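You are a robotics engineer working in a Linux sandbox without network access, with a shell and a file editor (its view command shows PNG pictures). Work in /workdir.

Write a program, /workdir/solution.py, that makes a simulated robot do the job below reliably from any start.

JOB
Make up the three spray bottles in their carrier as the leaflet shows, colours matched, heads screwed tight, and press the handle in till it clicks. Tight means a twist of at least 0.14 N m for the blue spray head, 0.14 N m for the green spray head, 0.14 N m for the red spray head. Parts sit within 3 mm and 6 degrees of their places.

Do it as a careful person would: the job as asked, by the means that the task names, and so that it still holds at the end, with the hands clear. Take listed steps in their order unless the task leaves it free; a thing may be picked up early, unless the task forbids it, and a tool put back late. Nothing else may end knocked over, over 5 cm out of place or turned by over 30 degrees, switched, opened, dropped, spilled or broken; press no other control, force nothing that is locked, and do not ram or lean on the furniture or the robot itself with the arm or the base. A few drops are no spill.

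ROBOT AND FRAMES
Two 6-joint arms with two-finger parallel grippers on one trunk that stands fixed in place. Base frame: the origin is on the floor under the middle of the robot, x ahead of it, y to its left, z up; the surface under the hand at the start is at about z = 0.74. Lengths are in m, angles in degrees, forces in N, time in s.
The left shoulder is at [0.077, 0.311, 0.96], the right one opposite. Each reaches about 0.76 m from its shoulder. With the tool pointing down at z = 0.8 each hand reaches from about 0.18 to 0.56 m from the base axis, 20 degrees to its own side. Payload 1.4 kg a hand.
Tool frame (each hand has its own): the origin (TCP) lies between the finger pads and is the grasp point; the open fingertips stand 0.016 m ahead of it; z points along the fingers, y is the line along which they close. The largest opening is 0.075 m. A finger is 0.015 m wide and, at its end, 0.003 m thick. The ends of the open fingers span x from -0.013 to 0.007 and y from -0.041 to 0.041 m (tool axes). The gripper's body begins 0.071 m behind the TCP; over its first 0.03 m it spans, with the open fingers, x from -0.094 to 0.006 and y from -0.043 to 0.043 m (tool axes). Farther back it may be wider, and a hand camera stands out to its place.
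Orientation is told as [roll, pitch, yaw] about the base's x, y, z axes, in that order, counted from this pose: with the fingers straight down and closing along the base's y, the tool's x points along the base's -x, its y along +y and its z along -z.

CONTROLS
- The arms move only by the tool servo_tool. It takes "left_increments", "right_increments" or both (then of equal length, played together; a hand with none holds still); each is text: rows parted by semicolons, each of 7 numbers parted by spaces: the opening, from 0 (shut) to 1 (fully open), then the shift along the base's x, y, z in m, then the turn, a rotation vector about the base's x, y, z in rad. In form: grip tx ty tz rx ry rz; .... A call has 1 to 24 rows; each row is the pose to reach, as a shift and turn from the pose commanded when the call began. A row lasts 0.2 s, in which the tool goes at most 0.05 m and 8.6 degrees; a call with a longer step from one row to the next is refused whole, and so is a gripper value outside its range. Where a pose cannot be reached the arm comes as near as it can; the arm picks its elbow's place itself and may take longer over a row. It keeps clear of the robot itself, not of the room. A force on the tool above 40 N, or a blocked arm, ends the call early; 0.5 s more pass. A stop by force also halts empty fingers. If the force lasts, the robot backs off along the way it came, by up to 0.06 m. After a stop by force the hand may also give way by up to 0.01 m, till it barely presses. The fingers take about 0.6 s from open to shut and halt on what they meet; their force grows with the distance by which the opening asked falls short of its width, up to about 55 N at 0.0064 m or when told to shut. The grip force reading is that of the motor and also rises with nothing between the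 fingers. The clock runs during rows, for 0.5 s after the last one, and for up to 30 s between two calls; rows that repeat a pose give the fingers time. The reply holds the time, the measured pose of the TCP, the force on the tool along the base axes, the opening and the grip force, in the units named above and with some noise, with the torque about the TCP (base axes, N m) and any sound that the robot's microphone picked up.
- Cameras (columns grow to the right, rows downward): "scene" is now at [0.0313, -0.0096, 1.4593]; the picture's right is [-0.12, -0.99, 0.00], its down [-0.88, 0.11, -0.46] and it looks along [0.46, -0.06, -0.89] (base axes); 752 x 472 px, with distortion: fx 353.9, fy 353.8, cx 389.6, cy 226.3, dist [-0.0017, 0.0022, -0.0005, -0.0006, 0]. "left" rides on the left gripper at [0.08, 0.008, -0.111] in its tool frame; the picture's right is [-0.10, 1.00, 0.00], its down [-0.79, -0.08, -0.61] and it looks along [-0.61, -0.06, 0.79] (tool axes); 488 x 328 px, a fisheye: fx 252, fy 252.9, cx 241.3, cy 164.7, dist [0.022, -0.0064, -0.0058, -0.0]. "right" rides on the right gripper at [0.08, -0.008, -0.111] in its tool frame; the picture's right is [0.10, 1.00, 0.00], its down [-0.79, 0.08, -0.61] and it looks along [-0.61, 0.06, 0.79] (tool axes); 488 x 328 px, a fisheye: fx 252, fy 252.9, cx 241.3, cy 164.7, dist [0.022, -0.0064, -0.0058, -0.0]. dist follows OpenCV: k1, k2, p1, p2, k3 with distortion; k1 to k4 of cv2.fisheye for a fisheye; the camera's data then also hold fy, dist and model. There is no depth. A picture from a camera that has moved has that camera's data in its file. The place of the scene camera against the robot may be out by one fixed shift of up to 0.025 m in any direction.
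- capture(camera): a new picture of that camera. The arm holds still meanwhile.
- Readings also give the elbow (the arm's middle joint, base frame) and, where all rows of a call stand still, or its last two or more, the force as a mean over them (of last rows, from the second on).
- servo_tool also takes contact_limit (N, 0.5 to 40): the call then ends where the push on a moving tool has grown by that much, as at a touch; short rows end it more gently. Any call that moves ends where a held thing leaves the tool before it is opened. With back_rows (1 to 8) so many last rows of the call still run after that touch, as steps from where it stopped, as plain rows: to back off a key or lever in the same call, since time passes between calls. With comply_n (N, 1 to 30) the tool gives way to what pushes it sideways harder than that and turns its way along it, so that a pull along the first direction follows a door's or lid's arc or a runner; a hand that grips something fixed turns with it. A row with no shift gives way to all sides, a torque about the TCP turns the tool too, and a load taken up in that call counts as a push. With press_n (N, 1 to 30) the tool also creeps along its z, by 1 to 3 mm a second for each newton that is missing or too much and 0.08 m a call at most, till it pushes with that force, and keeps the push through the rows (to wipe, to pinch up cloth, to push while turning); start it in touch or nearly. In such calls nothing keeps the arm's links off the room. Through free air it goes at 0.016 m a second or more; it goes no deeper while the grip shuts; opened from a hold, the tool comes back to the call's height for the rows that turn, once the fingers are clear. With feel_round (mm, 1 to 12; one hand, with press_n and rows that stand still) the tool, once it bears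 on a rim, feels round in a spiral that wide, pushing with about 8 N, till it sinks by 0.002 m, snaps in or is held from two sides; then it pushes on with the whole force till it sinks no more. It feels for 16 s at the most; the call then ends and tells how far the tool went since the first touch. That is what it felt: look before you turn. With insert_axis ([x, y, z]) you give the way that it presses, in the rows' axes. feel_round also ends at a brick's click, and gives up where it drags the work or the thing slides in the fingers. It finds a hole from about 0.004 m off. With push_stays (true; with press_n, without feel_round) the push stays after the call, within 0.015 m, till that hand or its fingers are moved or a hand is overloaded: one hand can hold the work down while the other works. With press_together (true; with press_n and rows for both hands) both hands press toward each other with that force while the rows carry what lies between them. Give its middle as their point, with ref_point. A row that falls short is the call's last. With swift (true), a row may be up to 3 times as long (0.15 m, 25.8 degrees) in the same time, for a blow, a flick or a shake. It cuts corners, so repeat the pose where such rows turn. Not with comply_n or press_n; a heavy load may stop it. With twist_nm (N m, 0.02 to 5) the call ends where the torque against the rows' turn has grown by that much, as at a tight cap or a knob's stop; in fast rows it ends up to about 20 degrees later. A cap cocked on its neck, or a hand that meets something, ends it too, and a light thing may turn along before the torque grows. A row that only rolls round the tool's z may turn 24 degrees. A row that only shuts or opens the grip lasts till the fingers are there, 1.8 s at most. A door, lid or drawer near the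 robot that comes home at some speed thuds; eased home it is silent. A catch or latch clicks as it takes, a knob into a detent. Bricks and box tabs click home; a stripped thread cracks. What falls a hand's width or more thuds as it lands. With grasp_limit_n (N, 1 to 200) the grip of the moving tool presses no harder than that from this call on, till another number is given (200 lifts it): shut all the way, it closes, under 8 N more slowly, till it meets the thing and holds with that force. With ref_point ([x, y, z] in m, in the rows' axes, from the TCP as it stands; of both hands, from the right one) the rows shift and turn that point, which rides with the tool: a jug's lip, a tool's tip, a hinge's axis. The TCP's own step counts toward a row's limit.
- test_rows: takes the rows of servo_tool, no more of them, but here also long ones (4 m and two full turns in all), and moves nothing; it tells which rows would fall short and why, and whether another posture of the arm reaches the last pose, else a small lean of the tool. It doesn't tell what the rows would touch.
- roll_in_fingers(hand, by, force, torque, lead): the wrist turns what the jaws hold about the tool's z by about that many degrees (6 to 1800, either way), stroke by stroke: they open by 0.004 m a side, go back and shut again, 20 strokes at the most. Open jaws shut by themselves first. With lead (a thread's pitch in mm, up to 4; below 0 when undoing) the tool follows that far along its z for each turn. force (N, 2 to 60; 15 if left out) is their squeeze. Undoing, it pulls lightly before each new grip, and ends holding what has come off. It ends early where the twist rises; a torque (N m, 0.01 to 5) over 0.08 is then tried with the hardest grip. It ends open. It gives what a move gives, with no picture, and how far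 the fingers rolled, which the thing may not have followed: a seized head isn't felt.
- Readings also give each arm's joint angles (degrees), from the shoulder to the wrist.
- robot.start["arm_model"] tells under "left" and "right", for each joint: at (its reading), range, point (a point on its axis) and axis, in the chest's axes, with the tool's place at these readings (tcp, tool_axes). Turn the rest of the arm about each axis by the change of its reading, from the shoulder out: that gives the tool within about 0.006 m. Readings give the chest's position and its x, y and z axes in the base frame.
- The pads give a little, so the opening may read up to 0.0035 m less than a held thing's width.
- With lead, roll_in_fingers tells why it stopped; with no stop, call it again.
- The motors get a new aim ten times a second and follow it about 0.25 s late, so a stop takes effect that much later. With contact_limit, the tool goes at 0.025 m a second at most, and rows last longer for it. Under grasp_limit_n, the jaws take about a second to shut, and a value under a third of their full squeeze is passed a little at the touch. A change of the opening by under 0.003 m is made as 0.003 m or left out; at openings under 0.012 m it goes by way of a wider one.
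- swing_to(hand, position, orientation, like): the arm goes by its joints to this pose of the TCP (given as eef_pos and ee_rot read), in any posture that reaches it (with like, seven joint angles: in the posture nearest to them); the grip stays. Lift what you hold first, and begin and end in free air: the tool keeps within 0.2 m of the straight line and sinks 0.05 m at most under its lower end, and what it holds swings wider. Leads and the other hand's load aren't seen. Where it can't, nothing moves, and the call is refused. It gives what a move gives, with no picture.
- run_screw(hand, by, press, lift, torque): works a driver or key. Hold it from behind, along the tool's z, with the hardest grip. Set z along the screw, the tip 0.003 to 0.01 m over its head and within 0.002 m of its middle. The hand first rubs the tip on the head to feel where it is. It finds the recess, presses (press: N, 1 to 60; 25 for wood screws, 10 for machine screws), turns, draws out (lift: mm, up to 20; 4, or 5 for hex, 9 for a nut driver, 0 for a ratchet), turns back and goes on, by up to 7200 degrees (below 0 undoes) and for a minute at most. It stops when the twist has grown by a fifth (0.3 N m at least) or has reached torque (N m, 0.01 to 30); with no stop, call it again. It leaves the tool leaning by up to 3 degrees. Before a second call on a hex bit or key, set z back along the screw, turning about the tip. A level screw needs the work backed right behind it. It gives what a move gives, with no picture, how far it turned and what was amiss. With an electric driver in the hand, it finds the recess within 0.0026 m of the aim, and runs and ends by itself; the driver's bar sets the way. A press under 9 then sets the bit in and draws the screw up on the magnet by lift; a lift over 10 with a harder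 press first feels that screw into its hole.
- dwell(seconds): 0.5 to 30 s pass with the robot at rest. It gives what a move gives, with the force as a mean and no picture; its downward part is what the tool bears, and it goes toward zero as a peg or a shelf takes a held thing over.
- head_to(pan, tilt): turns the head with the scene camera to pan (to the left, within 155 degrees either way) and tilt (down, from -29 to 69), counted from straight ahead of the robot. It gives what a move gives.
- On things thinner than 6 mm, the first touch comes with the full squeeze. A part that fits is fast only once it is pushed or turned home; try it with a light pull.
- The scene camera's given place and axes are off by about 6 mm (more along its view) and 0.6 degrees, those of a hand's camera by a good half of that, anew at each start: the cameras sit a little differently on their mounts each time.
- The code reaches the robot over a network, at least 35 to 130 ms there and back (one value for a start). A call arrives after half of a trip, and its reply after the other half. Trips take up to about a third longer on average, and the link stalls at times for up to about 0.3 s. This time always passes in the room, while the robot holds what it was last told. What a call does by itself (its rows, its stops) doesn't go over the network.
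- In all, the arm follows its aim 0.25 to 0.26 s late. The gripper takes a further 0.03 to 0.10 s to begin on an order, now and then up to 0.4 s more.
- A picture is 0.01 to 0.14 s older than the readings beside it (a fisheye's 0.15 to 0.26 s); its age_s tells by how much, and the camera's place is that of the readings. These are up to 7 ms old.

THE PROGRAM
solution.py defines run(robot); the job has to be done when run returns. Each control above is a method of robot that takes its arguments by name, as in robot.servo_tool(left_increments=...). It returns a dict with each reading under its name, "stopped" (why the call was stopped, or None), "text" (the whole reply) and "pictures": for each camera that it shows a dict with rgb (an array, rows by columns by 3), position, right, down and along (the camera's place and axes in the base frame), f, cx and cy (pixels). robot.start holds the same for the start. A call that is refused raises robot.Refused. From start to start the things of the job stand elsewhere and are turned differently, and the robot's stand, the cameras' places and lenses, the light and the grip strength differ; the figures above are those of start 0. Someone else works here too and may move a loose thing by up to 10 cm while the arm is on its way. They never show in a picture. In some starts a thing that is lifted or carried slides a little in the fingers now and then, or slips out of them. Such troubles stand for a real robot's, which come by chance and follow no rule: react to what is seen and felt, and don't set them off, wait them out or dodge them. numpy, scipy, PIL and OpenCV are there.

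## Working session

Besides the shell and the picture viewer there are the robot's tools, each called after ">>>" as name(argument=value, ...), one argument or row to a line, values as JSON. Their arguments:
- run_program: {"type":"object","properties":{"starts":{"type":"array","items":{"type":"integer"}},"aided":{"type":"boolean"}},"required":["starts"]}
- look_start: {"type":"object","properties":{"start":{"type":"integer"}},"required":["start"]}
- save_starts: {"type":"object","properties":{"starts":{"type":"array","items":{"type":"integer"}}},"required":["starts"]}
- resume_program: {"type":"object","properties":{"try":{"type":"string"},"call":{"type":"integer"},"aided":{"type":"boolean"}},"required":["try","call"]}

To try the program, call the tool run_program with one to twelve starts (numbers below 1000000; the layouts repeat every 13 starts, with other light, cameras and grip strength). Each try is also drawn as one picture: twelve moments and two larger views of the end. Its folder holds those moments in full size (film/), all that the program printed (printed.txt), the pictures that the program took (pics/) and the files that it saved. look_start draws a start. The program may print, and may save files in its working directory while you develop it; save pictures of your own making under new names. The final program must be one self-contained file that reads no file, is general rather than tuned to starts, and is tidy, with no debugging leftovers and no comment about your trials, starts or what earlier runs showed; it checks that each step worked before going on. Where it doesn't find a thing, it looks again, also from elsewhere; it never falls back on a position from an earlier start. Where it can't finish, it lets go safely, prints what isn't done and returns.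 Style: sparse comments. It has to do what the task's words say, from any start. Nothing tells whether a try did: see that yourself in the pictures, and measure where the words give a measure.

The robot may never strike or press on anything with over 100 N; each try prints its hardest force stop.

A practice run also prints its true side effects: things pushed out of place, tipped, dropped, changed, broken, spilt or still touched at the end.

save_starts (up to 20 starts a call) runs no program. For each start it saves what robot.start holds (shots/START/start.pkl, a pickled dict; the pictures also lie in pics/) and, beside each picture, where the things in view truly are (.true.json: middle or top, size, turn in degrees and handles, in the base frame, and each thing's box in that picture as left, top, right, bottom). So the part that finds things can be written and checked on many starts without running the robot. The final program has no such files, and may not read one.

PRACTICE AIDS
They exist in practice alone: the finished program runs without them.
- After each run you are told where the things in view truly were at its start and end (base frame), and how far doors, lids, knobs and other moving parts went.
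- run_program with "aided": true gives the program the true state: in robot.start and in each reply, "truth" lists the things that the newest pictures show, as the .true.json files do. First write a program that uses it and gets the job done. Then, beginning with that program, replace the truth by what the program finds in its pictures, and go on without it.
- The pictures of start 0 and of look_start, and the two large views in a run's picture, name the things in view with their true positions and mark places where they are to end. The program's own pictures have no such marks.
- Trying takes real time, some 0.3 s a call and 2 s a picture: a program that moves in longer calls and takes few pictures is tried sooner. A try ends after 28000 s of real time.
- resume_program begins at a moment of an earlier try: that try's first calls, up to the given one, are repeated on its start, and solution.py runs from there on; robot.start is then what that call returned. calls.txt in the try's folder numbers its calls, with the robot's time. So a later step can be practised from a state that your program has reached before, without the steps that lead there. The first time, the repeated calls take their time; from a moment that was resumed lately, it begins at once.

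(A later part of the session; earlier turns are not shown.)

>>> run_program(
  starts=[78,79,80,94,95,83,84,85,86,88,89,103],
)

```text
start 78: the program ran to its end; ended at 1743 s after 820 calls; force stops 0; side effects: none; picture: runs/051_start78/film.png
truly, at the start (base frame, m): bottle carrier middle [0.358, -0.072, 0.769], turned -1.0 degrees; blue spray bottle middle [0.436, 0.234, 0.815], turned 29.0 degrees; blue neck ring middle [0.386, 0.336, 0.752], turned -22.0 degrees; dip tube middle [0.522, 0.25, 0.823], turned -90.0 degrees; green spray bottle middle [0.462, 0.326, 0.815], turned 34.0 degrees; green neck ring middle [0.623, 0.241, 0.754], turned 153.0 degrees; dip tube middle [0.522, 0.19, 0.822], turned -90.0 degrees; red spray bottle middle [0.437, 0.11, 0.815], turned -91.0 degrees; red neck ring middle [0.322, 0.192, 0.754], turned -90.0 degrees; dip tube middle [0.522, 0.13, 0.822], turned -90.0 degrees; blue spray head middle [0.333, -0.5, 0.754], turned 170.0 degrees; green spray head middle [0.517, 0.005, 0.763], turned 120.0 degrees; red spray head middle [0.434, -0.447, 0.763], turned -98.0 degrees; carrying handle middle [0.517, -0.28, 0.864], turned -90.0 degrees; drying rack middle [0.372, -0.315, 0.759], turned -90.0 degrees; brown carton right bottom flap middle [0.334, 0.62, 0.744], turned to -0.0 degrees (shut 90.0, open 0.0)
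truly, at the end (base frame, m): bottle carrier middle [0.359, -0.072, 0.769], turned -1.0 degrees; blue spray bottle middle [0.36, -0.014, 0.82], turned -110.0 degrees; blue neck ring middle [0.36, -0.014, 0.864], turned 111.0 degrees; green spray bottle middle [0.308, -0.1, 0.82], turned -114.0 degrees; green neck ring middle [0.308, -0.1, 0.864], turned -59.0 degrees; red spray bottle middle [0.408, -0.102, 0.82], turned -21.0 degrees; red neck ring middle [0.408, -0.102, 0.864], turned 70.0 degrees; blue spray head middle [0.36, -0.003, 0.905], turned -91.0 degrees; green spray head middle [0.299, -0.106, 0.905], turned 30.0 degrees; red spray head middle [0.417, -0.108, 0.905], turned 150.0 degrees; carrying handle middle [0.359, -0.072, 0.87], turned 0.0 degrees; brown carton right bottom flap middle [0.334, 0.62, 0.744], turned to -0.0 degrees (shut 90.0, open 0.0); brown carton back bottom flap middle [0.33, 0.655, 0.751], turned to 0.0 degrees (shut 90.0, open 0.0); drying rack middle [0.372, -0.315, 0.759], turned -90.0 degrees; brown carton right wall middle [0.419, 0.62, 0.744], turned to 2.0 degrees (shut 90.0, open 0.0); brown carton back wall middle [0.419, 0.655, 0.751], turned to 178.0 degrees (shut 90.0, open 0.0)
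truly, parts that move: brown carton right bottom flap turns from 90 (shut) to 0 (open) degrees: -0 at the start, -0 to -0 on the way, -0 at the end; brown carton back bottom flap turns from 90 (shut) to 0 (open) degrees: 0 at the start, 0 to 0 on the way, 0 at the end; brown carton right wall turns from 90 (shut) to 0 (open) degrees: 2 at the start, 2 to 2 on the way, 2 at the end; brown carton back wall turns from 90 (shut) to 0 (open) degrees: 178 at the start, 178 to 178 on the way, 178 at the end
Trying again: the blue head has turned in the fingers.
Done.
820 calls, t 1742, real 4105, cpu 149

start 79: the program ran to its end; ended at 1844 s after 862 calls; force stops 0; side effects: none; picture: runs/051_start79/film.png
truly, at the start (base frame, m): bottle carrier middle [0.413, -0.015, 0.769], turned 11.0 degrees; blue spray bottle middle [0.402, 0.227, 0.815], turned -111.0 degrees; blue neck ring middle [0.349, 0.368, 0.753], turned 149.0 degrees; dip tube middle [0.581, 0.281, 0.822], turned -90.0 degrees; green spray bottle middle [0.507, 0.35, 0.815], turned -136.0 degrees; green neck ring middle [0.329, 0.179, 0.754], turned -89.0 degrees; dip tube middle [0.581, 0.221, 0.822], turned -90.0 degrees; red spray bottle middle [0.465, 0.142, 0.815], turned 0.0 degrees; red neck ring middle [0.383, 0.301, 0.754], turned -92.0 degrees; dip tube middle [0.58, 0.161, 0.822], turned -90.0 degrees; blue spray head middle [0.411, -0.404, 0.766], turned -91.0 degrees; green spray head middle [0.469, -0.178, 0.766], turned 49.0 degrees; red spray head middle [0.506, -0.368, 0.763], turned -111.0 degrees; carrying handle middle [0.573, -0.248, 0.864], turned -90.0 degrees; drying rack middle [0.428, -0.283, 0.759], turned -90.0 degrees; brown carton right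 bottom flap middle [0.384, 0.67, 0.744], turned to -0.0 degrees (shut 90.0, open 0.0)
truly, at the end (base frame, m): bottle carrier middle [0.413, -0.014, 0.769], turned 11.0 degrees; blue spray bottle middle [0.402, 0.043, 0.82], turned -125.0 degrees; blue neck ring middle [0.403, 0.043, 0.864], turned 67.0 degrees; green spray bottle middle [0.37, -0.052, 0.82], turned -71.0 degrees; green neck ring middle [0.37, -0.053, 0.864], turned 149.0 degrees; red spray bottle middle [0.467, -0.032, 0.82], turned 119.0 degrees; red neck ring middle [0.467, -0.032, 0.864], turned -60.0 degrees; blue spray head middle [0.4, 0.054, 0.905], turned -78.0 degrees; green spray head middle [0.362, -0.06, 0.905], turned 41.0 degrees; red spray head middle [0.478, -0.036, 0.905], turned 161.0 degrees; carrying handle middle [0.413, -0.014, 0.87], turned -169.0 degrees; brown carton right bottom flap middle [0.384, 0.67, 0.744], turned to -0.0 degrees (shut 90.0, open 0.0); brown carton back bottom flap middle [0.38, 0.705, 0.751], turned to 0.0 degrees (shut 90.0, open 0.0); drying rack middle [0.428, -0.283, 0.759], turned -90.0 degrees; brown carton right wall middle [0.469, 0.67, 0.744], turned to 2.0 degrees (shut 90.0, open 0.0)
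truly, parts that move: brown carton right bottom flap turns from 90 (shut) to 0 (open) degrees: -0 at the start, -0 to -0 on the way, -0 at the end; brown carton back bottom flap turns from 90 (shut) to 0 (open) degrees: 0 at the start, 0 to 0 on the way, 0 at the end; brown carton right wall turns from 90 (shut) to 0 (open) degrees: 2 at the start, 2 to 2 on the way, 2 at the end
Done.
862 calls, t 1844, real 4389, cpu 129

start 80: the program ran to its end; ended at 1736 s after 810 calls; force stops 0; side effects: none; picture: runs/051_start80/film.png
truly, at the start (base frame, m): bottle carrier middle [0.394, 0.008, 0.769], turned -88.0 degrees; blue spray bottle middle [0.336, 0.415, 0.815], turned 97.0 degrees; blue neck ring middle [0.333, 0.314, 0.754], turned -27.0 degrees; dip tube middle [0.527, 0.339, 0.823], turned -90.0 degrees; green spray bottle middle [0.613, 0.348, 0.815], turned 100.0 degrees; green neck ring middle [0.346, 0.241, 0.754], turned 35.0 degrees; dip tube middle [0.528, 0.279, 0.822], turned -90.0 degrees; red spray bottle middle [0.439, 0.16, 0.815], turned -44.0 degrees; red neck ring middle [0.466, 0.428, 0.752], turned -109.0 degrees; dip tube middle [0.528, 0.219, 0.822], turned -90.0 degrees; blue spray head middle [0.416, -0.275, 0.768], turned 86.0 degrees; green spray head middle [0.37, -0.152, 0.791], turned 0.0 degrees; red spray head middle [0.353, -0.373, 0.761], turned -45.0 degrees; carrying handle middle [0.526, -0.191, 0.864], turned -90.0 degrees; drying rack middle [0.381, -0.227, 0.759], turned -90.0 degrees; handle stand middle [0.526, -0.191, 0.764], turned -90.0 degrees
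truly, at the end (base frame, m): bottle carrier middle [0.394, 0.008, 0.769], turned -89.0 degrees; blue spray bottle middle [0.453, 0.009, 0.82], turned -85.0 degrees; blue neck ring middle [0.453, 0.01, 0.864], turned -138.0 degrees; green spray bottle middle [0.364, 0.057, 0.82], turned -42.0 degrees; green neck ring middle [0.365, 0.057, 0.864], turned -102.0 degrees; red spray bottle middle [0.366, -0.043, 0.82], turned 89.0 degrees; red neck ring middle [0.365, -0.044, 0.864], turned -91.0 degrees; blue spray head middle [0.464, 0.01, 0.905], turned -178.0 degrees; green spray head middle [0.359, 0.066, 0.905], turned -59.0 degrees; red spray head middle [0.36, -0.053, 0.905], turned 62.0 degrees; carrying handle middle [0.394, 0.008, 0.87], turned -87.0 degrees; brown carton right bottom flap middle [0.334, 0.72, 0.744], turned to -0.0 degrees (shut 90.0, open 0.0); brown carton back bottom flap middle [0.33, 0.755, 0.751], turned to 0.0 degrees (shut 90.0, open 0.0); storage label middle [0.567, 0.525, 0.815], turned -90.0 degrees; drying rack middle [0.381, -0.227, 0.759], turned -90.0 degrees; brown carton right wall middle [0.419, 0.72, 0.744], turned to 2.0 degrees (shut 90.0, open 0.0)
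truly, parts that move: brown carton right bottom flap turns from 90 (shut) to 0 (open) degrees: -0 at the start, -0 to -0 on the way, -0 at the end; brown carton back bottom flap turns from 90 (shut) to 0 (open) degrees: 0 at the start, 0 to 0 on the way, 0 at the end; brown carton right wall turns from 90 (shut) to 0 (open) degrees: 2 at the start, 2 to 2 on the way, 2 at the end; brown carton back wall turns from 90 (shut) to 0 (open) degrees: 178 at the start, 178 to 178 on the way, 178 at the end
Done.
810 calls, t 1736, real 4129, cpu 119

start 94: the program ran to its end; ended at 2314 s after 1166 calls; force stops 0; side effects: none; picture: runs/051_start94/film.png
truly, at the start (base frame, m): bottle carrier middle [0.439, 0.004, 0.769], turned 98.0 degrees; blue spray bottle middle [0.407, 0.243, 0.815], turned 0.0 degrees; blue neck ring middle [0.322, 0.314, 0.754], turned -90.0 degrees; dip tube middle [0.522, 0.3, 0.822], turned -90.0 degrees; green spray bottle middle [0.381, 0.467, 0.765], turned -3.0 degrees; green neck ring middle [0.595, 0.276, 0.754], turned -167.0 degrees; dip tube middle [0.522, 0.24, 0.822], turned -90.0 degrees; red spray bottle middle [0.432, 0.47, 0.765], turned 177.0 degrees; red neck ring middle [0.322, 0.242, 0.754], turned -90.0 degrees; dip tube middle [0.522, 0.18, 0.822], turned -90.0 degrees; blue spray head middle [0.4, -0.417, 0.759], turned -118.0 degrees; green spray head middle [0.401, -0.217, 0.768], turned -47.0 degrees; red spray head middle [0.529, -0.346, 0.763], turned 94.0 degrees; carrying handle middle [0.517, -0.23, 0.864], turned -90.0 degrees; drying rack middle [0.372, -0.265, 0.759], turned -90.0 degrees; brown carton right bottom flap middle [0.334, 0.67, 0.744], turned to -0.0 degrees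 (shut 90.0, open 0.0)
truly, at the end (base frame, m): bottle carrier middle [0.439, 0.004, 0.769], turned 98.0 degrees; blue spray bottle middle [0.382, -0.003, 0.82], turned 70.0 degrees; blue neck ring middle [0.382, -0.003, 0.864], turned -62.0 degrees; green spray bottle middle [0.474, -0.042, 0.82], turned 128.0 degrees; green neck ring middle [0.474, -0.041, 0.864], turned 71.0 degrees; red spray bottle middle [0.46, 0.058, 0.82], turned 30.0 degrees; red neck ring middle [0.46, 0.058, 0.864], turned -91.0 degrees; blue spray head middle [0.371, -0.005, 0.905], turned 8.0 degrees; green spray head middle [0.481, -0.051, 0.905], turned 128.0 degrees; red spray head middle [0.465, 0.068, 0.905], turned -113.0 degrees; carrying handle middle [0.439, 0.004, 0.87], turned -83.0 degrees; brown carton right bottom flap middle [0.334, 0.67, 0.744], turned to -0.0 degrees (shut 90.0, open 0.0); drying rack middle [0.372, -0.265, 0.759], turned -90.0 degrees; brown carton back bottom flap middle [0.33, 0.705, 0.751], turned to 0.0 degrees (shut 90.0, open 0.0); brown carton right wall middle [0.419, 0.67, 0.744], turned to 2.0 degrees (shut 90.0, open 0.0); brown carton back wall middle [0.419, 0.705, 0.751], turned to 178.0 degrees (shut 90.0, open 0.0)
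truly, parts that move: brown carton right bottom flap turns from 90 (shut) to 0 (open) degrees: -0 at the start, -0 to -0 on the way, -0 at the end; brown carton back bottom flap turns from 90 (shut) to 0 (open) degrees: 0 at the start, 0 to 0 on the way, 0 at the end; brown carton right wall turns from 90 (shut) to 0 (open) degrees: 2 at the start, 2 to 2 on the way, 2 at the end; brown carton back wall turns from 90 (shut) to 0 (open) degrees: 178 at the start, 178 to 178 on the way, 178 at the end
Trying again: the green bottle does not go in.
Trying again: the green bottle does not go in.
Trying again: the green bottle does not go in.
Trying again: the right hand did not get hold of the red head.
Done.
1166 calls, t 2314, real 5230, cpu 172

start 95: the program ran to its end; ended at 2136 s after 1030 calls; force stops 0; side effects: none; picture: runs/051_start95/film.png
truly, at the start (base frame, m): bottle carrier middle [0.558, -0.026, 0.769], turned -46.0 degrees; blue spray bottle middle [0.377, 0.151, 0.815], turned 44.0 degrees; blue neck ring middle [0.22, 0.16, 0.754], turned 14.0 degrees; dip tube middle [0.42, 0.272, 0.822], turned -46.0 degrees; green spray bottle middle [0.314, 0.277, 0.815], turned -28.0 degrees; green neck ring middle [0.405, 0.017, 0.754], turned -44.0 degrees; dip tube middle [0.462, 0.229, 0.822], turned -46.0 degrees; red spray bottle middle [0.469, 0.105, 0.815], turned -161.0 degrees; red neck ring middle [0.31, 0.034, 0.754], turned -80.0 degrees; dip tube middle [0.504, 0.186, 0.822], turned -46.0 degrees; blue spray head middle [0.702, -0.064, 0.763], turned -136.0 degrees; green spray head middle [0.597, -0.194, 0.763], turned -129.0 degrees; red spray head middle [0.665, -0.301, 0.763], turned -83.0 degrees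; carrying handle middle [0.787, -0.11, 0.864], turned -46.0 degrees; tube stand middle [0.461, 0.229, 0.771], turned -46.0 degrees; storage label middle [0.313, 0.419, 0.815], turned -45.0 degrees
truly, at the end (base frame, m): bottle carrier middle [0.403, 0.043, 0.769], turned -63.0 degrees; blue spray bottle middle [0.454, 0.068, 0.82], turned 106.0 degrees; blue neck ring middle [0.453, 0.067, 0.864], turned 52.0 degrees; green spray bottle middle [0.355, 0.074, 0.82], turned -50.0 degrees; green neck ring middle [0.355, 0.074, 0.864], turned -20.0 degrees; red spray bottle middle [0.399, -0.015, 0.82], turned -150.0 degrees; red neck ring middle [0.398, -0.015, 0.864], turned -100.0 degrees; blue spray head middle [0.464, 0.073, 0.905], turned -153.0 degrees; green spray head middle [0.346, 0.08, 0.905], turned -33.0 degrees; red spray head middle [0.399, -0.026, 0.905], turned 87.0 degrees; carrying handle middle [0.403, 0.043, 0.87], turned -64.0 degrees; storage label middle [0.313, 0.419, 0.815], turned -45.0 degrees; washing soda box middle [0.249, 0.553, 0.758], turned 48.0 degrees; label feeder middle [0.331, 0.437, 0.777], turned -45.0 degrees; brown carton right top flap middle [0.13, 0.512, 0.744], turned to -0.0 degrees (shut 90.0, open 0.0); liner box middle [0.189, 0.613, 0.76], turned 43.0 degrees
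truly, parts that move: brown carton right top flap turns from 90 (shut) to 0 (open) degrees: -0 at the start, -0 to -0 on the way, -0 at the end; brown carton back top flap turns from 90 (shut) to 0 (open) degrees: 0 at the start, 0 to 0 on the way, 0 at the end; brown carton back wall turns from 90 (shut) to 0 (open) degrees: 178 at the start, 178 to 178 on the way, 178 at the end; brown carton right wall turns from 90 (shut) to 0 (open) degrees: 2 at the start, 2 to 2 on the way, 2 at the end
Trying again: the right arm stopped on its way: stopped in row 14 (right hand): the held thing left the tool; the commanded pose is now the measured one.
Done.
1030 calls, t 2136, real 5046, cpu 158

start 83: the program ran to its end; ended at 1824 s after 854 calls; force stops 0; side effects: none; picture: runs/051_start83/film.png
truly, at the start (base frame, m): bottle carrier middle [0.423, -0.111, 0.769], turned -90.0 degrees; blue spray bottle middle [0.621, 0.206, 0.815], turned 19.0 degrees; blue neck ring middle [0.288, 0.262, 0.754], turned -115.0 degrees; dip tube middle [0.535, 0.198, 0.822], turned -90.0 degrees; green spray bottle middle [0.313, 0.115, 0.815], turned -155.0 degrees; green neck ring middle [0.301, 0.044, 0.754], turned -169.0 degrees; dip tube middle [0.534, 0.138, 0.822], turned -90.0 degrees; red spray bottle middle [0.439, 0.098, 0.815], turned -21.0 degrees; red neck ring middle [0.281, -0.047, 0.754], turned -164.0 degrees; dip tube middle [0.534, 0.078, 0.822], turned -90.0 degrees; blue spray head middle [0.481, -0.451, 0.763], turned 28.0 degrees; green spray head middle [0.429, -0.278, 0.768], turned 64.0 degrees; red spray head middle [0.354, -0.381, 0.771], turned -132.0 degrees; carrying handle middle [0.526, -0.332, 0.864], turned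 -90.0 degrees; brown carton right bottom flap middle [0.334, 0.57, 0.744], turned to -0.0 degrees (shut 90.0, open 0.0); drying rack middle [0.381, -0.366, 0.759], turned -90.0 degrees
truly, at the end (base frame, m): bottle carrier middle [0.425, -0.112, 0.769], turned -91.0 degrees; blue spray bottle middle [0.482, -0.113, 0.82], turned -123.0 degrees; blue neck ring middle [0.483, -0.114, 0.864], turned 72.0 degrees; green spray bottle middle [0.397, -0.061, 0.82], turned 83.0 degrees; green neck ring middle [0.398, -0.06, 0.864], turned 79.0 degrees; red spray bottle middle [0.394, -0.161, 0.82], turned 19.0 degrees; red neck ring middle [0.393, -0.161, 0.864], turned 162.0 degrees; blue spray head middle [0.493, -0.114, 0.905], turned 179.0 degrees; green spray head middle [0.392, -0.051, 0.905], turned -61.0 degrees; red spray head middle [0.388, -0.171, 0.905], turned 59.0 degrees; carrying handle middle [0.425, -0.112, 0.87], turned -91.0 degrees; brown carton right bottom flap middle [0.334, 0.57, 0.744], turned to -0.0 degrees (shut 90.0, open 0.0); brown carton back bottom flap middle [0.33, 0.605, 0.751], turned to 0.0 degrees (shut 90.0, open 0.0); drying rack middle [0.381, -0.366, 0.759], turned -90.0 degrees; brown carton right wall middle [0.419, 0.57, 0.744], turned to 2.0 degrees (shut 90.0, open 0.0); brown carton back wall middle [0.419, 0.605, 0.751], turned to 178.0 degrees (shut 90.0, open 0.0)
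truly, parts that move: brown carton right bottom flap turns from 90 (shut) to 0 (open) degrees: -0 at the start, -0 to -0 on the way, -0 at the end; brown carton back bottom flap turns from 90 (shut) to 0 (open) degrees: 0 at the start, 0 to 0 on the way, 0 at the end; brown carton right wall turns from 90 (shut) to 0 (open) degrees: 2 at the start, 2 to 2 on the way, 2 at the end; brown carton back wall turns from 90 (shut) to 0 (open) degrees: 178 at the start, 178 to 178 on the way, 178 at the end
Done.
854 calls, t 1824, real 4345, cpu 149

start 84: the program ran to its end; ended at 1763 s after 813 calls; force stops 0; side effects: none; picture: runs/051_start84/film.png
truly, at the start (base frame, m): bottle carrier middle [0.404, -0.124, 0.769], turned 154.0 degrees; blue spray bottle middle [0.443, 0.102, 0.815], turned -30.0 degrees; blue neck ring middle [0.341, 0.208, 0.754], turned 91.0 degrees; dip tube middle [0.574, 0.177, 0.822], turned -92.0 degrees; green spray bottle middle [0.448, 0.338, 0.766], turned -3.0 degrees; green neck ring middle [0.371, 0.053, 0.754], turned -92.0 degrees; dip tube middle [0.572, 0.117, 0.822], turned -92.0 degrees; red spray bottle middle [0.585, -0.099, 0.815], turned 11.0 degrees; red neck ring middle [0.347, 0.118, 0.754], turned -103.0 degrees; dip tube middle [0.571, 0.057, 0.822], turned -92.0 degrees; blue spray head middle [0.411, -0.493, 0.768], turned -17.0 degrees; green spray head middle [0.48, -0.482, 0.763], turned -102.0 degrees; red spray head middle [0.392, -0.347, 0.773], turned 150.0 degrees; carrying handle middle [0.554, -0.352, 0.864], turned -92.0 degrees; drying rack middle [0.409, -0.383, 0.759], turned -92.0 degrees; tube stand middle [0.572, 0.118, 0.771], turned -92.0 degrees
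truly, at the end (base frame, m): bottle carrier middle [0.404, -0.123, 0.769], turned 154.0 degrees; blue spray bottle middle [0.379, -0.175, 0.82], turned -146.0 degrees; blue neck ring middle [0.379, -0.175, 0.864], turned -97.0 degrees; green spray bottle middle [0.463, -0.118, 0.82], turned 83.0 degrees; green neck ring middle [0.462, -0.118, 0.864], turned 63.0 degrees; red spray bottle middle [0.371, -0.075, 0.82], turned -70.0 degrees; red neck ring middle [0.372, -0.075, 0.864], turned -160.0 degrees; blue spray head middle [0.374, -0.185, 0.905], turned 64.0 degrees; green spray head middle [0.474, -0.118, 0.905], turned -176.0 degrees; red spray head middle [0.365, -0.066, 0.905], turned -54.0 degrees; carrying handle middle [0.404, -0.123, 0.87], turned -25.0 degrees; brown carton right bottom flap middle [0.334, 0.57, 0.744], turned to -0.0 degrees (shut 90.0, open 0.0); brown carton back bottom flap middle [0.33, 0.605, 0.751], turned to 0.0 degrees (shut 90.0, open 0.0); drying rack middle [0.409, -0.383, 0.759], turned -92.0 degrees; brown carton right wall middle [0.419, 0.57, 0.744], turned to 2.0 degrees (shut 90.0, open 0.0); brown carton back wall middle [0.419, 0.605, 0.751], turned to 178.0 degrees (shut 90.0, open 0.0)
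truly, parts that move: brown carton right bottom flap turns from 90 (shut) to 0 (open) degrees: -0 at the start, -0 to -0 on the way, -0 at the end; brown carton back bottom flap turns from 90 (shut) to 0 (open) degrees: 0 at the start, 0 to 0 on the way, 0 at the end; brown carton right wall turns from 90 (shut) to 0 (open) degrees: 2 at the start, 2 to 2 on the way, 2 at the end; brown carton back wall turns from 90 (shut) to 0 (open) degrees: 178 at the start, 178 to 178 on the way, 178 at the end
Done.
813 calls, t 1763, real 4068, cpu 153

start 85: the program ran to its end; ended at 1765 s after 844 calls; force stops 0; side effects: none; picture: runs/051_start85/film.png
truly, at the start (base frame, m): bottle carrier middle [0.468, -0.198, 0.769], turned 94.0 degrees; blue spray bottle middle [0.377, -0.021, 0.815], turned 164.0 degrees; blue neck ring middle [0.495, 0.151, 0.754], turned 142.0 degrees; dip tube middle [0.525, 0.085, 0.822], turned -90.0 degrees; green spray bottle middle [0.361, 0.259, 0.766], turned -177.0 degrees; green neck ring middle [0.307, -0.234, 0.754], turned -114.0 degrees; dip tube middle [0.525, 0.025, 0.822], turned -90.0 degrees; red spray bottle middle [0.285, 0.153, 0.815], turned -75.0 degrees; red neck ring middle [0.273, 0.03, 0.754], turned -50.0 degrees; dip tube middle [0.525, -0.035, 0.822], turned -90.0 degrees; blue spray head middle [0.307, -0.391, 0.763], turned -145.0 degrees; green spray head middle [0.389, -0.386, 0.774], turned 83.0 degrees; red spray head middle [0.392, -0.516, 0.772], turned 90.0 degrees; carrying handle middle [0.522, -0.444, 0.864], turned -90.0 degrees; brown carton right bottom flap middle [0.334, 0.47, 0.744], turned to -0.0 degrees (shut 90.0, open 0.0); brown carton back bottom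 flap middle [0.33, 0.505, 0.751], turned to 0.0 degrees (shut 90.0, open 0.0)
truly, at the end (base frame, m): bottle carrier middle [0.468, -0.198, 0.769], turned 94.0 degrees; blue spray bottle middle [0.411, -0.202, 0.82], turned 72.0 degrees; blue neck ring middle [0.411, -0.202, 0.864], turned -98.0 degrees; green spray bottle middle [0.501, -0.245, 0.82], turned -113.0 degrees; green neck ring middle [0.502, -0.245, 0.864], turned 139.0 degrees; red spray bottle middle [0.493, -0.146, 0.82], turned 137.0 degrees; red neck ring middle [0.494, -0.146, 0.864], turned -151.0 degrees; blue spray head middle [0.4, -0.203, 0.905], turned 3.0 degrees; green spray head middle [0.507, -0.254, 0.905], turned 125.0 degrees; red spray head middle [0.498, -0.137, 0.905], turned -116.0 degrees; carrying handle middle [0.468, -0.198, 0.87], turned -85.0 degrees; brown carton back bottom flap middle [0.33, 0.505, 0.751], turned to 0.0 degrees (shut 90.0, open 0.0); brown carton right bottom flap middle [0.334, 0.47, 0.744], turned to -0.0 degrees (shut 90.0, open 0.0); drying rack middle [0.377, -0.48, 0.759], turned -90.0 degrees; brown carton back wall middle [0.419, 0.505, 0.751], turned to 178.0 degrees (shut 90.0, open 0.0); brown carton front bottom flap middle [0.33, 0.655, 0.742], turned to 0.0 degrees (shut 90.0, open 0.0)
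truly, parts that move: brown carton right bottom flap turns from 90 (shut) to 0 (open) degrees: -0 at the start, -0 to -0 on the way, -0 at the end; brown carton back bottom flap turns from 90 (shut) to 0 (open) degrees: 0 at the start, 0 to 0 on the way, 0 at the end; brown carton right wall turns from 90 (shut) to 0 (open) degrees: 2 at the start, 2 to 2 on the way, 2 at the end; brown carton back wall turns from 90 (shut) to 0 (open) degrees: 178 at the start, 178 to 178 on the way, 178 at the end; brown carton front bottom flap turns from 90 (shut) to 0 (open) degrees: 0 at the start, 0 to 0 on the way, 0 at the end
Trying again: the right arm has no free way.
Done.
844 calls, t 1765, real 4371, cpu 157

start 86: the program ran to its end; ended at 1810 s after 848 calls; force stops 0; side effects: none; picture: runs/051_start86/film.png
truly, at the start (base frame, m): bottle carrier middle [0.462, -0.16, 0.769], turned -90.0 degrees; blue spray bottle middle [0.474, 0.085, 0.815], turned -75.0 degrees; blue neck ring middle [0.384, 0.185, 0.754], turned -60.0 degrees; dip tube middle [0.572, 0.15, 0.822], turned -90.0 degrees; green spray bottle middle [0.492, 0.169, 0.815], turned -124.0 degrees; green neck ring middle [0.328, -0.075, 0.754], turned -178.0 degrees; dip tube middle [0.572, 0.09, 0.822], turned -90.0 degrees; red spray bottle middle [0.457, 0.01, 0.815], turned 0.0 degrees; red neck ring middle [0.325, 0.088, 0.754], turned -178.0 degrees; dip tube middle [0.572, 0.03, 0.822], turned -90.0 degrees; blue spray head middle [0.356, -0.566, 0.758], turned -34.0 degrees; green spray head middle [0.377, -0.346, 0.767], turned 106.0 degrees; red spray head middle [0.522, -0.492, 0.763], turned 13.0 degrees; carrying handle middle [0.567, -0.38, 0.864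], turned -90.0 degrees; brown carton right bottom flap middle [0.384, 0.52, 0.744], turned to -0.0 degrees (shut 90.0, open 0.0); brown carton back bottom flap middle [0.38, 0.555, 0.751], turned to 0.0 degrees (shut 90.0, open 0.0)
truly, at the end (base frame, m): bottle carrier middle [0.462, -0.16, 0.769], turned -90.0 degrees; blue spray bottle middle [0.52, -0.159, 0.82], turned 152.0 degrees; blue neck ring middle [0.52, -0.159, 0.864], turned 175.0 degrees; green spray bottle middle [0.433, -0.111, 0.82], turned 110.0 degrees; green neck ring middle [0.433, -0.11, 0.864], turned 63.0 degrees; red spray bottle middle [0.433, -0.211, 0.82], turned 65.0 degrees; red neck ring middle [0.434, -0.211, 0.864], turned -126.0 degrees; blue spray head middle [0.531, -0.159, 0.905], turned -178.0 degrees; green spray head middle [0.428, -0.101, 0.905], turned -60.0 degrees; red spray head middle [0.428, -0.221, 0.905], turned 61.0 degrees; carrying handle middle [0.462, -0.16, 0.87], turned -90.0 degrees; brown carton back bottom flap middle [0.38, 0.555, 0.751], turned to 0.0 degrees (shut 90.0, open 0.0); brown carton right bottom flap middle [0.384, 0.52, 0.744], turned to -0.0 degrees (shut 90.0, open 0.0); drying rack middle [0.422, -0.415, 0.759], turned -90.0 degrees; brown carton right wall middle [0.469, 0.52, 0.744], turned to 2.0 degrees (shut 90.0, open 0.0); brown carton back wall middle [0.469, 0.555, 0.751], turned to 178.0 degrees (shut 90.0, open 0.0)
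truly, parts that move: brown carton right bottom flap turns from 90 (shut) to 0 (open) degrees: -0 at the start, -0 to -0 on the way, -0 at the end; brown carton back bottom flap turns from 90 (shut) to 0 (open) degrees: 0 at the start, 0 to 0 on the way, 0 at the end; brown carton back wall turns from 90 (shut) to 0 (open) degrees: 178 at the start, 178 to 178 on the way, 178 at the end; brown carton right wall turns from 90 (shut) to 0 (open) degrees: 2 at the start, 2 to 2 on the way, 2 at the end
Done.
848 calls, t 1810, real 4237, cpu 147

start 88: the program ran to its end; ended at 1988 s after 926 calls; force stops 0; side effects: none; picture: runs/051_start88/film.png
truly, at the start (base frame, m): bottle carrier middle [0.434, -0.149, 0.769], turned -13.0 degrees; blue spray bottle middle [0.595, 0.188, 0.815], turned -59.0 degrees; blue neck ring middle [0.592, 0.115, 0.754], turned -18.0 degrees; dip tube middle [0.512, 0.143, 0.822], turned -92.0 degrees; green spray bottle middle [0.431, 0.166, 0.815], turned -8.0 degrees; green neck ring middle [0.255, -0.022, 0.754], turned 68.0 degrees; dip tube middle [0.51, 0.083, 0.822], turned -92.0 degrees; red spray bottle middle [0.439, 0.02, 0.815], turned -173.0 degrees; red neck ring middle [0.364, 0.018, 0.754], turned 2.0 degrees; dip tube middle [0.508, 0.024, 0.822], turned -92.0 degrees; blue spray head middle [0.412, -0.513, 0.763], turned -104.0 degrees; green spray head middle [0.5, -0.475, 0.763], turned -172.0 degrees; red spray head middle [0.394, -0.393, 0.767], turned -89.0 degrees; carrying handle middle [0.489, -0.386, 0.864], turned -92.0 degrees; brown carton right bottom flap middle [0.284, 0.52, 0.744], turned to -0.0 degrees (shut 90.0, open 0.0); brown carton back bottom flap middle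 [0.28, 0.555, 0.751], turned to 0.0 degrees (shut 90.0, open 0.0)
truly, at the end (base frame, m): bottle carrier middle [0.433, -0.148, 0.769], turned -13.0 degrees; blue spray bottle middle [0.447, -0.092, 0.82], turned -66.0 degrees; blue neck ring middle [0.447, -0.093, 0.864], turned 38.0 degrees; green spray bottle middle [0.377, -0.166, 0.82], turned -143.0 degrees; green neck ring middle [0.377, -0.166, 0.864], turned -43.0 degrees; red spray bottle middle [0.475, -0.189, 0.82], turned 129.0 degrees; red neck ring middle [0.476, -0.189, 0.864], turned 110.0 degrees; blue spray head middle [0.449, -0.082, 0.905], turned -103.0 degrees; green spray head middle [0.366, -0.169, 0.905], turned 17.0 degrees; red spray head middle [0.483, -0.197, 0.905], turned 136.0 degrees; carrying handle middle [0.433, -0.148, 0.87], turned -14.0 degrees; brown carton back bottom flap middle [0.28, 0.555, 0.751], turned to 0.0 degrees (shut 90.0, open 0.0); brown carton right bottom flap middle [0.284, 0.52, 0.744], turned to -0.0 degrees (shut 90.0, open 0.0); drying rack middle [0.343, -0.416, 0.759], turned -92.0 degrees; brown carton right wall middle [0.369, 0.52, 0.744], turned to 2.0 degrees (shut 90.0, open 0.0); brown carton back wall middle [0.369, 0.555, 0.751], turned to 178.0 degrees (shut 90.0, open 0.0)
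truly, parts that move: brown carton right bottom flap turns from 90 (shut) to 0 (open) degrees: -0 at the start, -0 to -0 on the way, -0 at the end; brown carton back bottom flap turns from 90 (shut) to 0 (open) degrees: 0 at the start, 0 to 0 on the way, 0 at the end; brown carton back wall turns from 90 (shut) to 0 (open) degrees: 178 at the start, 178 to 178 on the way, 178 at the end; brown carton right wall turns from 90 (shut) to 0 (open) degrees: 2 at the start, 2 to 2 on the way, 2 at the end
Trying again: the left hand did not get hold of the blue ring.
Trying again: the left hand did not get hold of the blue ring.
Trying again: the left hand did not get hold of the blue ring.
Trying again: the green bottle is not seen where it should be.
Trying again: the green bottle is not seen where it should be.
Trying again: the green bottle is not seen where it should be.
Done.
926 calls, t 1988, real 4702, cpu 183

start 89: the program ran to its end; ended at 1981 s after 922 calls; force stops 0; side effects: none; picture: runs/051_start89/film.png
truly, at the start (base frame, m): bottle carrier middle [0.462, -0.06, 0.769], turned -90.0 degrees; blue spray bottle middle [0.392, 0.201, 0.815], turned -172.0 degrees; blue neck ring middle [0.332, 0.277, 0.754], turned 6.0 degrees; dip tube middle [0.572, 0.25, 0.822], turned -90.0 degrees; green spray bottle middle [0.477, 0.248, 0.815], turned -119.0 degrees; green neck ring middle [0.372, 0.072, 0.754], turned -89.0 degrees; dip tube middle [0.572, 0.19, 0.822], turned -90.0 degrees; red spray bottle middle [0.457, 0.11, 0.815], turned 0.0 degrees; red neck ring middle [0.539, 0.322, 0.754], turned 166.0 degrees; dip tube middle [0.572, 0.13, 0.822], turned -90.0 degrees; blue spray head middle [0.51, -0.437,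 0.763], turned 140.0 degrees; green spray head middle [0.454, -0.199, 0.765], turned 71.0 degrees; red spray head middle [0.341, -0.337, 0.764], turned 24.0 degrees; carrying handle middle [0.567, -0.28, 0.864], turned -90.0 degrees; brown carton right bottom flap middle [0.384, 0.62, 0.744], turned to -0.0 degrees (shut 90.0, open 0.0); brown carton back bottom flap middle [0.38, 0.655, 0.751], turned to 0.0 degrees (shut 90.0, open 0.0)
truly, at the end (base frame, m): bottle carrier middle [0.462, -0.06, 0.769], turned -90.0 degrees; blue spray bottle middle [0.52, -0.059, 0.82], turned 27.0 degrees; blue neck ring middle [0.52, -0.06, 0.864], turned -65.0 degrees; green spray bottle middle [0.434, -0.009, 0.82], turned 154.0 degrees; green neck ring middle [0.433, -0.01, 0.864], turned 12.0 degrees; red spray bottle middle [0.434, -0.11, 0.82], turned 22.0 degrees; red neck ring middle [0.433, -0.11, 0.864], turned 108.0 degrees; blue spray head middle [0.531, -0.059, 0.905], turned -178.0 degrees; green spray head middle [0.428, 0.0, 0.905], turned -59.0 degrees; red spray head middle [0.428, -0.12, 0.905], turned 59.0 degrees; carrying handle middle [0.462, -0.06, 0.87], turned -90.0 degrees; brown carton right bottom flap middle [0.384, 0.62, 0.744], turned to -0.0 degrees (shut 90.0, open 0.0); brown carton back bottom flap middle [0.38, 0.655, 0.751], turned to 0.0 degrees (shut 90.0, open 0.0); drying rack middle [0.422, -0.315, 0.759], turned -90.0 degrees; brown carton right wall middle [0.469, 0.62, 0.744], turned to 2.0 degrees (shut 90.0, open 0.0); brown carton back wall middle [0.469, 0.655, 0.751], turned to 178.0 degrees (shut 90.0, open 0.0)
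truly, parts that move: brown carton right bottom flap turns from 90 (shut) to 0 (open) degrees: -0 at the start, -0 to -0 on the way, -0 at the end; brown carton back bottom flap turns from 90 (shut) to 0 (open) degrees: 0 at the start, 0 to 0 on the way, 0 at the end; brown carton right wall turns from 90 (shut) to 0 (open) degrees: 2 at the start, 2 to 2 on the way, 2 at the end; brown carton back wall turns from 90 (shut) to 0 (open) degrees: 178 at the start, 178 to 178 on the way, 178 at the end
Done.
922 calls, t 1981, real 4601, cpu 138

start 103: the program ran to its end; ended at 1943 s after 904 calls; force stops 0; side effects: none; picture: runs/051_start103/film.png
truly, at the start (base frame, m): bottle carrier middle [0.512, -0.11, 0.769], turned -90.0 degrees; blue spray bottle middle [0.507, 0.143, 0.815], turned 0.0 degrees; blue neck ring middle [0.421, 0.244, 0.754], turned -99.0 degrees; dip tube middle [0.622, 0.2, 0.822], turned -90.0 degrees; green spray bottle middle [0.492, 0.246, 0.815], turned -161.0 degrees; green neck ring middle [0.369, -0.11, 0.754], turned 179.0 degrees; dip tube middle [0.622, 0.14, 0.822], turned -90.0 degrees; red spray bottle middle [0.471, 0.047, 0.815], turned 87.0 degrees; red neck ring middle [0.582, 0.295, 0.751], turned 39.0 degrees; dip tube middle [0.622, 0.08, 0.822], turned -90.0 degrees; blue spray head middle [0.395, -0.438, 0.763], turned -124.0 degrees; green spray head middle [0.384, -0.325, 0.763], turned 93.0 degrees; red spray head middle [0.501, -0.284, 0.771], turned 58.0 degrees; carrying handle middle [0.617, -0.33, 0.864], turned -90.0 degrees; brown carton right bottom flap middle [0.434, 0.57, 0.744], turned to -0.0 degrees (shut 90.0, open 0.0); brown carton back bottom flap middle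 [0.43, 0.605, 0.751], turned to 0.0 degrees (shut 90.0, open 0.0)
truly, at the end (base frame, m): bottle carrier middle [0.451, -0.078, 0.769], turned -102.0 degrees; blue spray bottle middle [0.507, -0.09, 0.82], turned 102.0 degrees; blue neck ring middle [0.508, -0.09, 0.864], turned 21.0 degrees; green spray bottle middle [0.434, -0.022, 0.82], turned 93.0 degrees; green neck ring middle [0.433, -0.022, 0.864], turned -170.0 degrees; red spray bottle middle [0.413, -0.122, 0.82], turned 162.0 degrees; red neck ring middle [0.413, -0.122, 0.864], turned 77.0 degrees; blue spray head middle [0.518, -0.092, 0.905], turned 169.0 degrees; green spray head middle [0.43, -0.012, 0.905], turned -72.0 degrees; red spray head middle [0.405, -0.13, 0.905], turned 49.0 degrees; carrying handle middle [0.451, -0.078, 0.87], turned -102.0 degrees; brown carton right bottom flap middle [0.434, 0.57, 0.744], turned to -0.0 degrees (shut 90.0, open 0.0); brown carton back bottom flap middle [0.43, 0.605, 0.751], turned to 0.0 degrees (shut 90.0, open 0.0); drying rack middle [0.472, -0.365, 0.759], turned -90.0 degrees
truly, parts that move: brown carton right bottom flap turns from 90 (shut) to 0 (open) degrees: -0 at the start, -0 to -0 on the way, -0 at the end; brown carton back bottom flap turns from 90 (shut) to 0 (open) degrees: 0 at the start, 0 to 0 on the way, 0 at the end; brown carton right wall turns from 90 (shut) to 0 (open) degrees: 2 at the start, 2 to 2 on the way, 2 at the end
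Done.
904 calls, t 1943, real 4465, cpu 130
```

```bash
cd /workdir; cp -r dev/src dev/src_051; ls runs/051_start94 | head -20; cd runs/051_start94; n=$(grep -n "does not go in" log.txt | head -1| cut -d: -f1); sed -n "$((n-62)),$((n+200))p" log.txt | grep -v "slide.*\] *part\|slide.*\] *$" | cut -c1-170 | head -70; grep " CL" log.txt | sed -n 5,16p | cut -c1-150
```

```text
calls.pkl
calls.txt
ck.pkl
film
film.png
fits.pkl
log.txt
pics
printed.txt
solution.py
  77  150.2   fit fitted green bottle 0.82/99 [ 0.7  2.4 -1.8 -0.  -0.1  0.1]
  77  150.2  ===== advance green bottle carrier
  77  150.2  hand_over L 1514
  82  167.0   look R [ -0. -22.   3.]
  83  167.0   fit fitted green bottle 0.76/274 [ 0.2  0.6  0.   1.3  0.9 -0.6]
  85  172.6    fit confirm green bottle 0.71/398 [ 0.3  0.9 -1.1 -0.1  0.4 -0.5]
  86  175.9    slide R miss [-0.2 -0.  -0.9 -0.3  0.1  0.1] F [ 0.7  0.2 -0.8] CL
  87  178.6    set_jaws (R,0,25) open 49.5
  87  178.6   close_in (R,green bottle) w52 t-45 open 49.5
  87  178.6   let_go L 0.0386
  88  179.6    set_jaws (L,0.0386) open 38.4
  89  182.3    withdraw L [-30.2   3.4 -50.   -0.4   0.    0.4] F [-0.5  0.  -0.8]
  91  187.7   fit fitted green bottle 0.60/100 [ 1.3  1.  -0.5 -0.6  0.4 -0.8]
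  91  187.7   fit fitted green bottle 0.23/141 [-3.2  6.9  0.6  3.1 -4.4  4.4]
  91  187.7   fit fitted green bottle 0.41/96 [-4.   2.2  2.6  4.  -3.6 -0.7]
  91  187.7   fit fitted green bottle 0.30/102 [ 4.1 -5.9 -0.9  0.6 -0.2  1.1]
  91  187.7   fit fitted green bottle 0.16/107 [ 2.1 -3.  -0.7 -0.4 -0.2 -0.2]
  91  187.7  ===== advance green bottle carrier
  91  187.7  insert R carrier
  97  204.9   look L [-21.  44.  12.]
  99  206.7   look L [-21.  44.  12.]
 100  206.7   fit fitted green bottle 0.64/143 [-1.   1.  -1.   1.5  0.9  0.8] | carrier 0.71/520 [-1.2  0.4 -1.4  0.3  0.3 -0.1]
 100  206.7   fit fitted green bottle 0.23/191 [ 6.  -4.4 -3.5 -2.  -1.1  0.3]
 100  206.7   fit fitted green bottle 0.23/182 [ 1.  -0.4 -1.8  0.6  0.   0.6] | carrier 0.71/513 [-1.6  0.  -0.7  0.3  0.4  0. ]
 100  206.7   fit fitted green bottle 0.44/140 [ 0.5 -1.4  0.1  4.3  6.  -0.4]
 100  206.7   fit fitted green bottle 0.47/134 [-0.9 -0.2 -0.6  0.3  3.3 -0.8] | carrier 0.72/519 [-1.1  0.5 -0.8  0.4  0.4  0.1]
 100  206.7   fit fitted green bottle 0.13/134 [ 0.5  0.8 -1.7  2.4  0.5 -1.1]
 100  206.7   fit fitted green bottle 0.11/131 [ 1.5 -0.3 -1.   2.9  0.4 -1.2] | carrier 0.73/467 [-1.9 -0.3  0.3  0.3  0.3 -0.1]
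 100  206.7   fit fitted green bottle 0.13/195 [-0.6  0.  -3.3  4.9  5.8 -0.1]
 100  206.7   fit fitted green bottle 0.13/178 [-2.1  2.3 -0.2  2.2  2.   0.5] | carrier 0.74/473 [-1.3  0.4 -0.8  0.3  0.4 -0.1]
 127  243.4    !! servo_tool {'stopped': "stopped in row 4 (right hand): the force on the tool changed by as much as was asked; the commanded pose now lies on the row's l
 129  245.8  PRINT Trying again: the green bottle does not go in.
 129  245.8  ===== recover
 129  245.8  recover
 131  246.9   refresh
 135  259.5  ===== advance green bottle carrier
 135  259.5  insert R carrier
 141  275.4   look L [-21.  44.  12.]
 143  277.2   look L [-21.  44.  12.]
 145  279.1   look L [-21.  44.  12.]
 146  279.1   fit fitted green bottle 0.60/170 [-0.8  0.7 -0.1  0.8  0.9  0.1] | carrier 0.75/738 [ 0.  -0.5 -0.2  0.2  0.2 -0.2]
 146  279.1   fit fitted green bottle 0.24/213 [ 6.2 -5.2 -3.6 -2.5 -1.3  0.5]
 146  279.1   fit fitted green bottle 0.22/205 [ 1.  -0.5 -2.2  1.1  0.4  0.1] | carrier 0.75/730 [-0.3 -0.8  0.7  0.1  0.2  0. ]
 146  279.1   fit fitted green bottle 0.49/158 [ 0.3 -2.1  1.3  3.2  8.5 -0.4]
 146  279.1   fit fitted green bottle 0.48/157 [ 0.  -0.5 -0.4 -0.  -0.   0.2] | carrier 0.75/736 [ 0.1 -0.4  0.6  0.2  0.2  0.1]
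 146  279.1   fit fitted green bottle 0.10/149 [-0.3  1.  -1.  -0.9 -2.8 -1.2]
 146  279.1   fit fitted green bottle 0.09/153 [ 0.8 -0.1  0.7 -0.4 -1.4 -0.7] | carrier 0.77/690 [-0.1 -1.   0.5  0.2  0.2  0. ]
 146  279.1   fit fitted green bottle 0.24/212 [-1.3 -1.5 -3.6  0.9  8.  -4.1]
 146  279.1   fit fitted green bottle 0.28/208 [ 0.1 -2.1 -2.  -3.2  1.4 -2. ] | carrier 0.77/680 [ 0.6 -0.3  0.4  0.2  0.2  0.1]
 149  285.9    !! servo_tool {'stopped': "stopped in row 6 (right hand): the force on the tool changed by as much as was asked; the commanded pose now lies on the row's l
 211  366.2    !! servo_tool {'stopped': "stopped in row 5 (right hand): the force on the tool changed by as much as was asked; the commanded pose now lies on the row's l
 222  380.5    !! servo_tool {'stopped': "stopped in row 6 (right hand): the force on the tool changed by as much as was asked; the commanded pose now lies on the row's l
 224  383.3  PRINT Trying again: the green bottle does not go in.
 224  383.3  ===== recover
 224  383.3  recover
 226  384.4   refresh
 230  396.3  ===== advance green bottle carrier
 230  396.3  insert R carrier
 234  409.8   look L [-21.  44.  11.]
 236  411.6   look L [-21.  44.  12.]
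 238  413.5   look L [-21.  44.  12.]
 239  413.5   fit fitted green bottle 0.57/164 [-0.6  0.7  0.1  1.4  1.  -0.4] | carrier 0.76/718 [ 0.2  0.  -0.7  0.1  0.1  0.1]
 239  413.5   fit fitted green bottle 0.23/205 [ 6.3 -5.3 -4.2 -0.9 -1.1 -0.4]
 239  413.5   fit fitted green bottle 0.22/194 [ 0.9 -0.5 -1.8  0.7 -0.2 -0.6] | carrier 0.76/705 [ 0.  -0.2  0.1  0.1  0.1  0.2]
 239  413.5   fit fitted green bottle 0.45/154 [ 0.8 -2.1  1.6  3.4  7.9 -0. ]
 239  413.5   fit fitted green bottle 0.45/149 [ 0.3 -0.8 -0.9 -0.3 -0.1 -0.2] | carrier 0.76/720 [ 0.4  0.3 -0.3  0.1  0.1  0.2]
 239  413.5   fit fitted green bottle 0.14/124 [ 1.1 -0.1 -0.8  0.8 -1.5 -1.5]
 239  413.5   fit fitted green bottle 0.18/150 [ 3.9 -1.1 -1.1  0.9 -4.5 -3. ] | carrier 0.76/693 [-0.7 -0.8  0.6  0.   0.1  0. ]
 239  413.5   fit fitted green bottle 0.15/205 [-0.5 -1.7 -2.7  2.9  6.5 -1. ]
 239  413.5   fit fitted green bottle 0.19/205 [ 0.4 -2.5 -3.2 -4.4 -0.3 -1.5] | carrier 0.78/677 [ 1.   0.6 -0.7  0.1  0.1  0.5]
 120  234.6   slide R miss [-0.1 -0.2  3.8 -0.8 -0.6  0.1] F [-3.9 -0.7  3.5] CL part [ 0.7 -1.3  3.7]
 127  243.4   slide R miss [ 0.3 -1.1  7.1 -0.4 -0.8 -0. ] F [-0.5  0.1  0.2] CL part [ 1.4 -1.7  7. ]
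 149  285.9   slide R miss [ 1.3 -0.   7.  -1.2 -1.   0.1] F [-2.9  0.2  4.5] CL part [ 2.6 -1.7  6.9]
 156  294.9   slide R miss [ 0.7 -1.7  6.3 -0.6 -0.6  0. ] F [-0.5  0.3  2.9] CL part [ 1.5 -2.5  6.3]
 163  304.0   slide R miss [ 1.2 -2.3  6.2 -0.9 -1.5  0.1] F [-1.   1.   3.4] CL part [ 3.2 -3.5  6.1]
 168  310.6   slide R miss [ 0.5 -0.4  5.5 -0.6 -0.6  0.1] F [-2.4 -0.4  4.1] CL part [ 1.2 -1.2  5.5]
 175  319.3   slide R miss [ 0.7  0.4  6.7 -1.3 -1.1  0.3] F [-1.  -0.1  3. ] CL part [ 2.2 -1.4  6.7]
 182  328.2   slide R miss [ 1.5  1.1  6.1 -0.3 -1.   0.2] F [-2.  -1.9  2.2] CL part [2.8 0.7 6.1]
 186  333.6   slide R miss [ 0.6 -0.7  6.5 -0.5 -0.6  0.1] F [-0.5  0.3  2.7] CL part [ 1.4 -1.4  6.4]
 193  342.6   slide R miss [ 1.1 -0.2  6.4 -0.8 -0.8  0.1] F [-1.4  0.2  4.6] CL part [ 2.2 -1.3  6.4]
 200  351.6   slide R miss [ 1.2 -0.7  6.2 -0.3 -0.9 -0.1] F [-2.4 -1.6  2.6] CL part [ 2.3 -1.1  6.1]
 204  357.1   slide R miss [ 2.5 -1.2  6.9 -0.7 -0.7  0.3] F [-0.2  1.4  2.8] CL part [ 3.4 -2.2  6.9]
```

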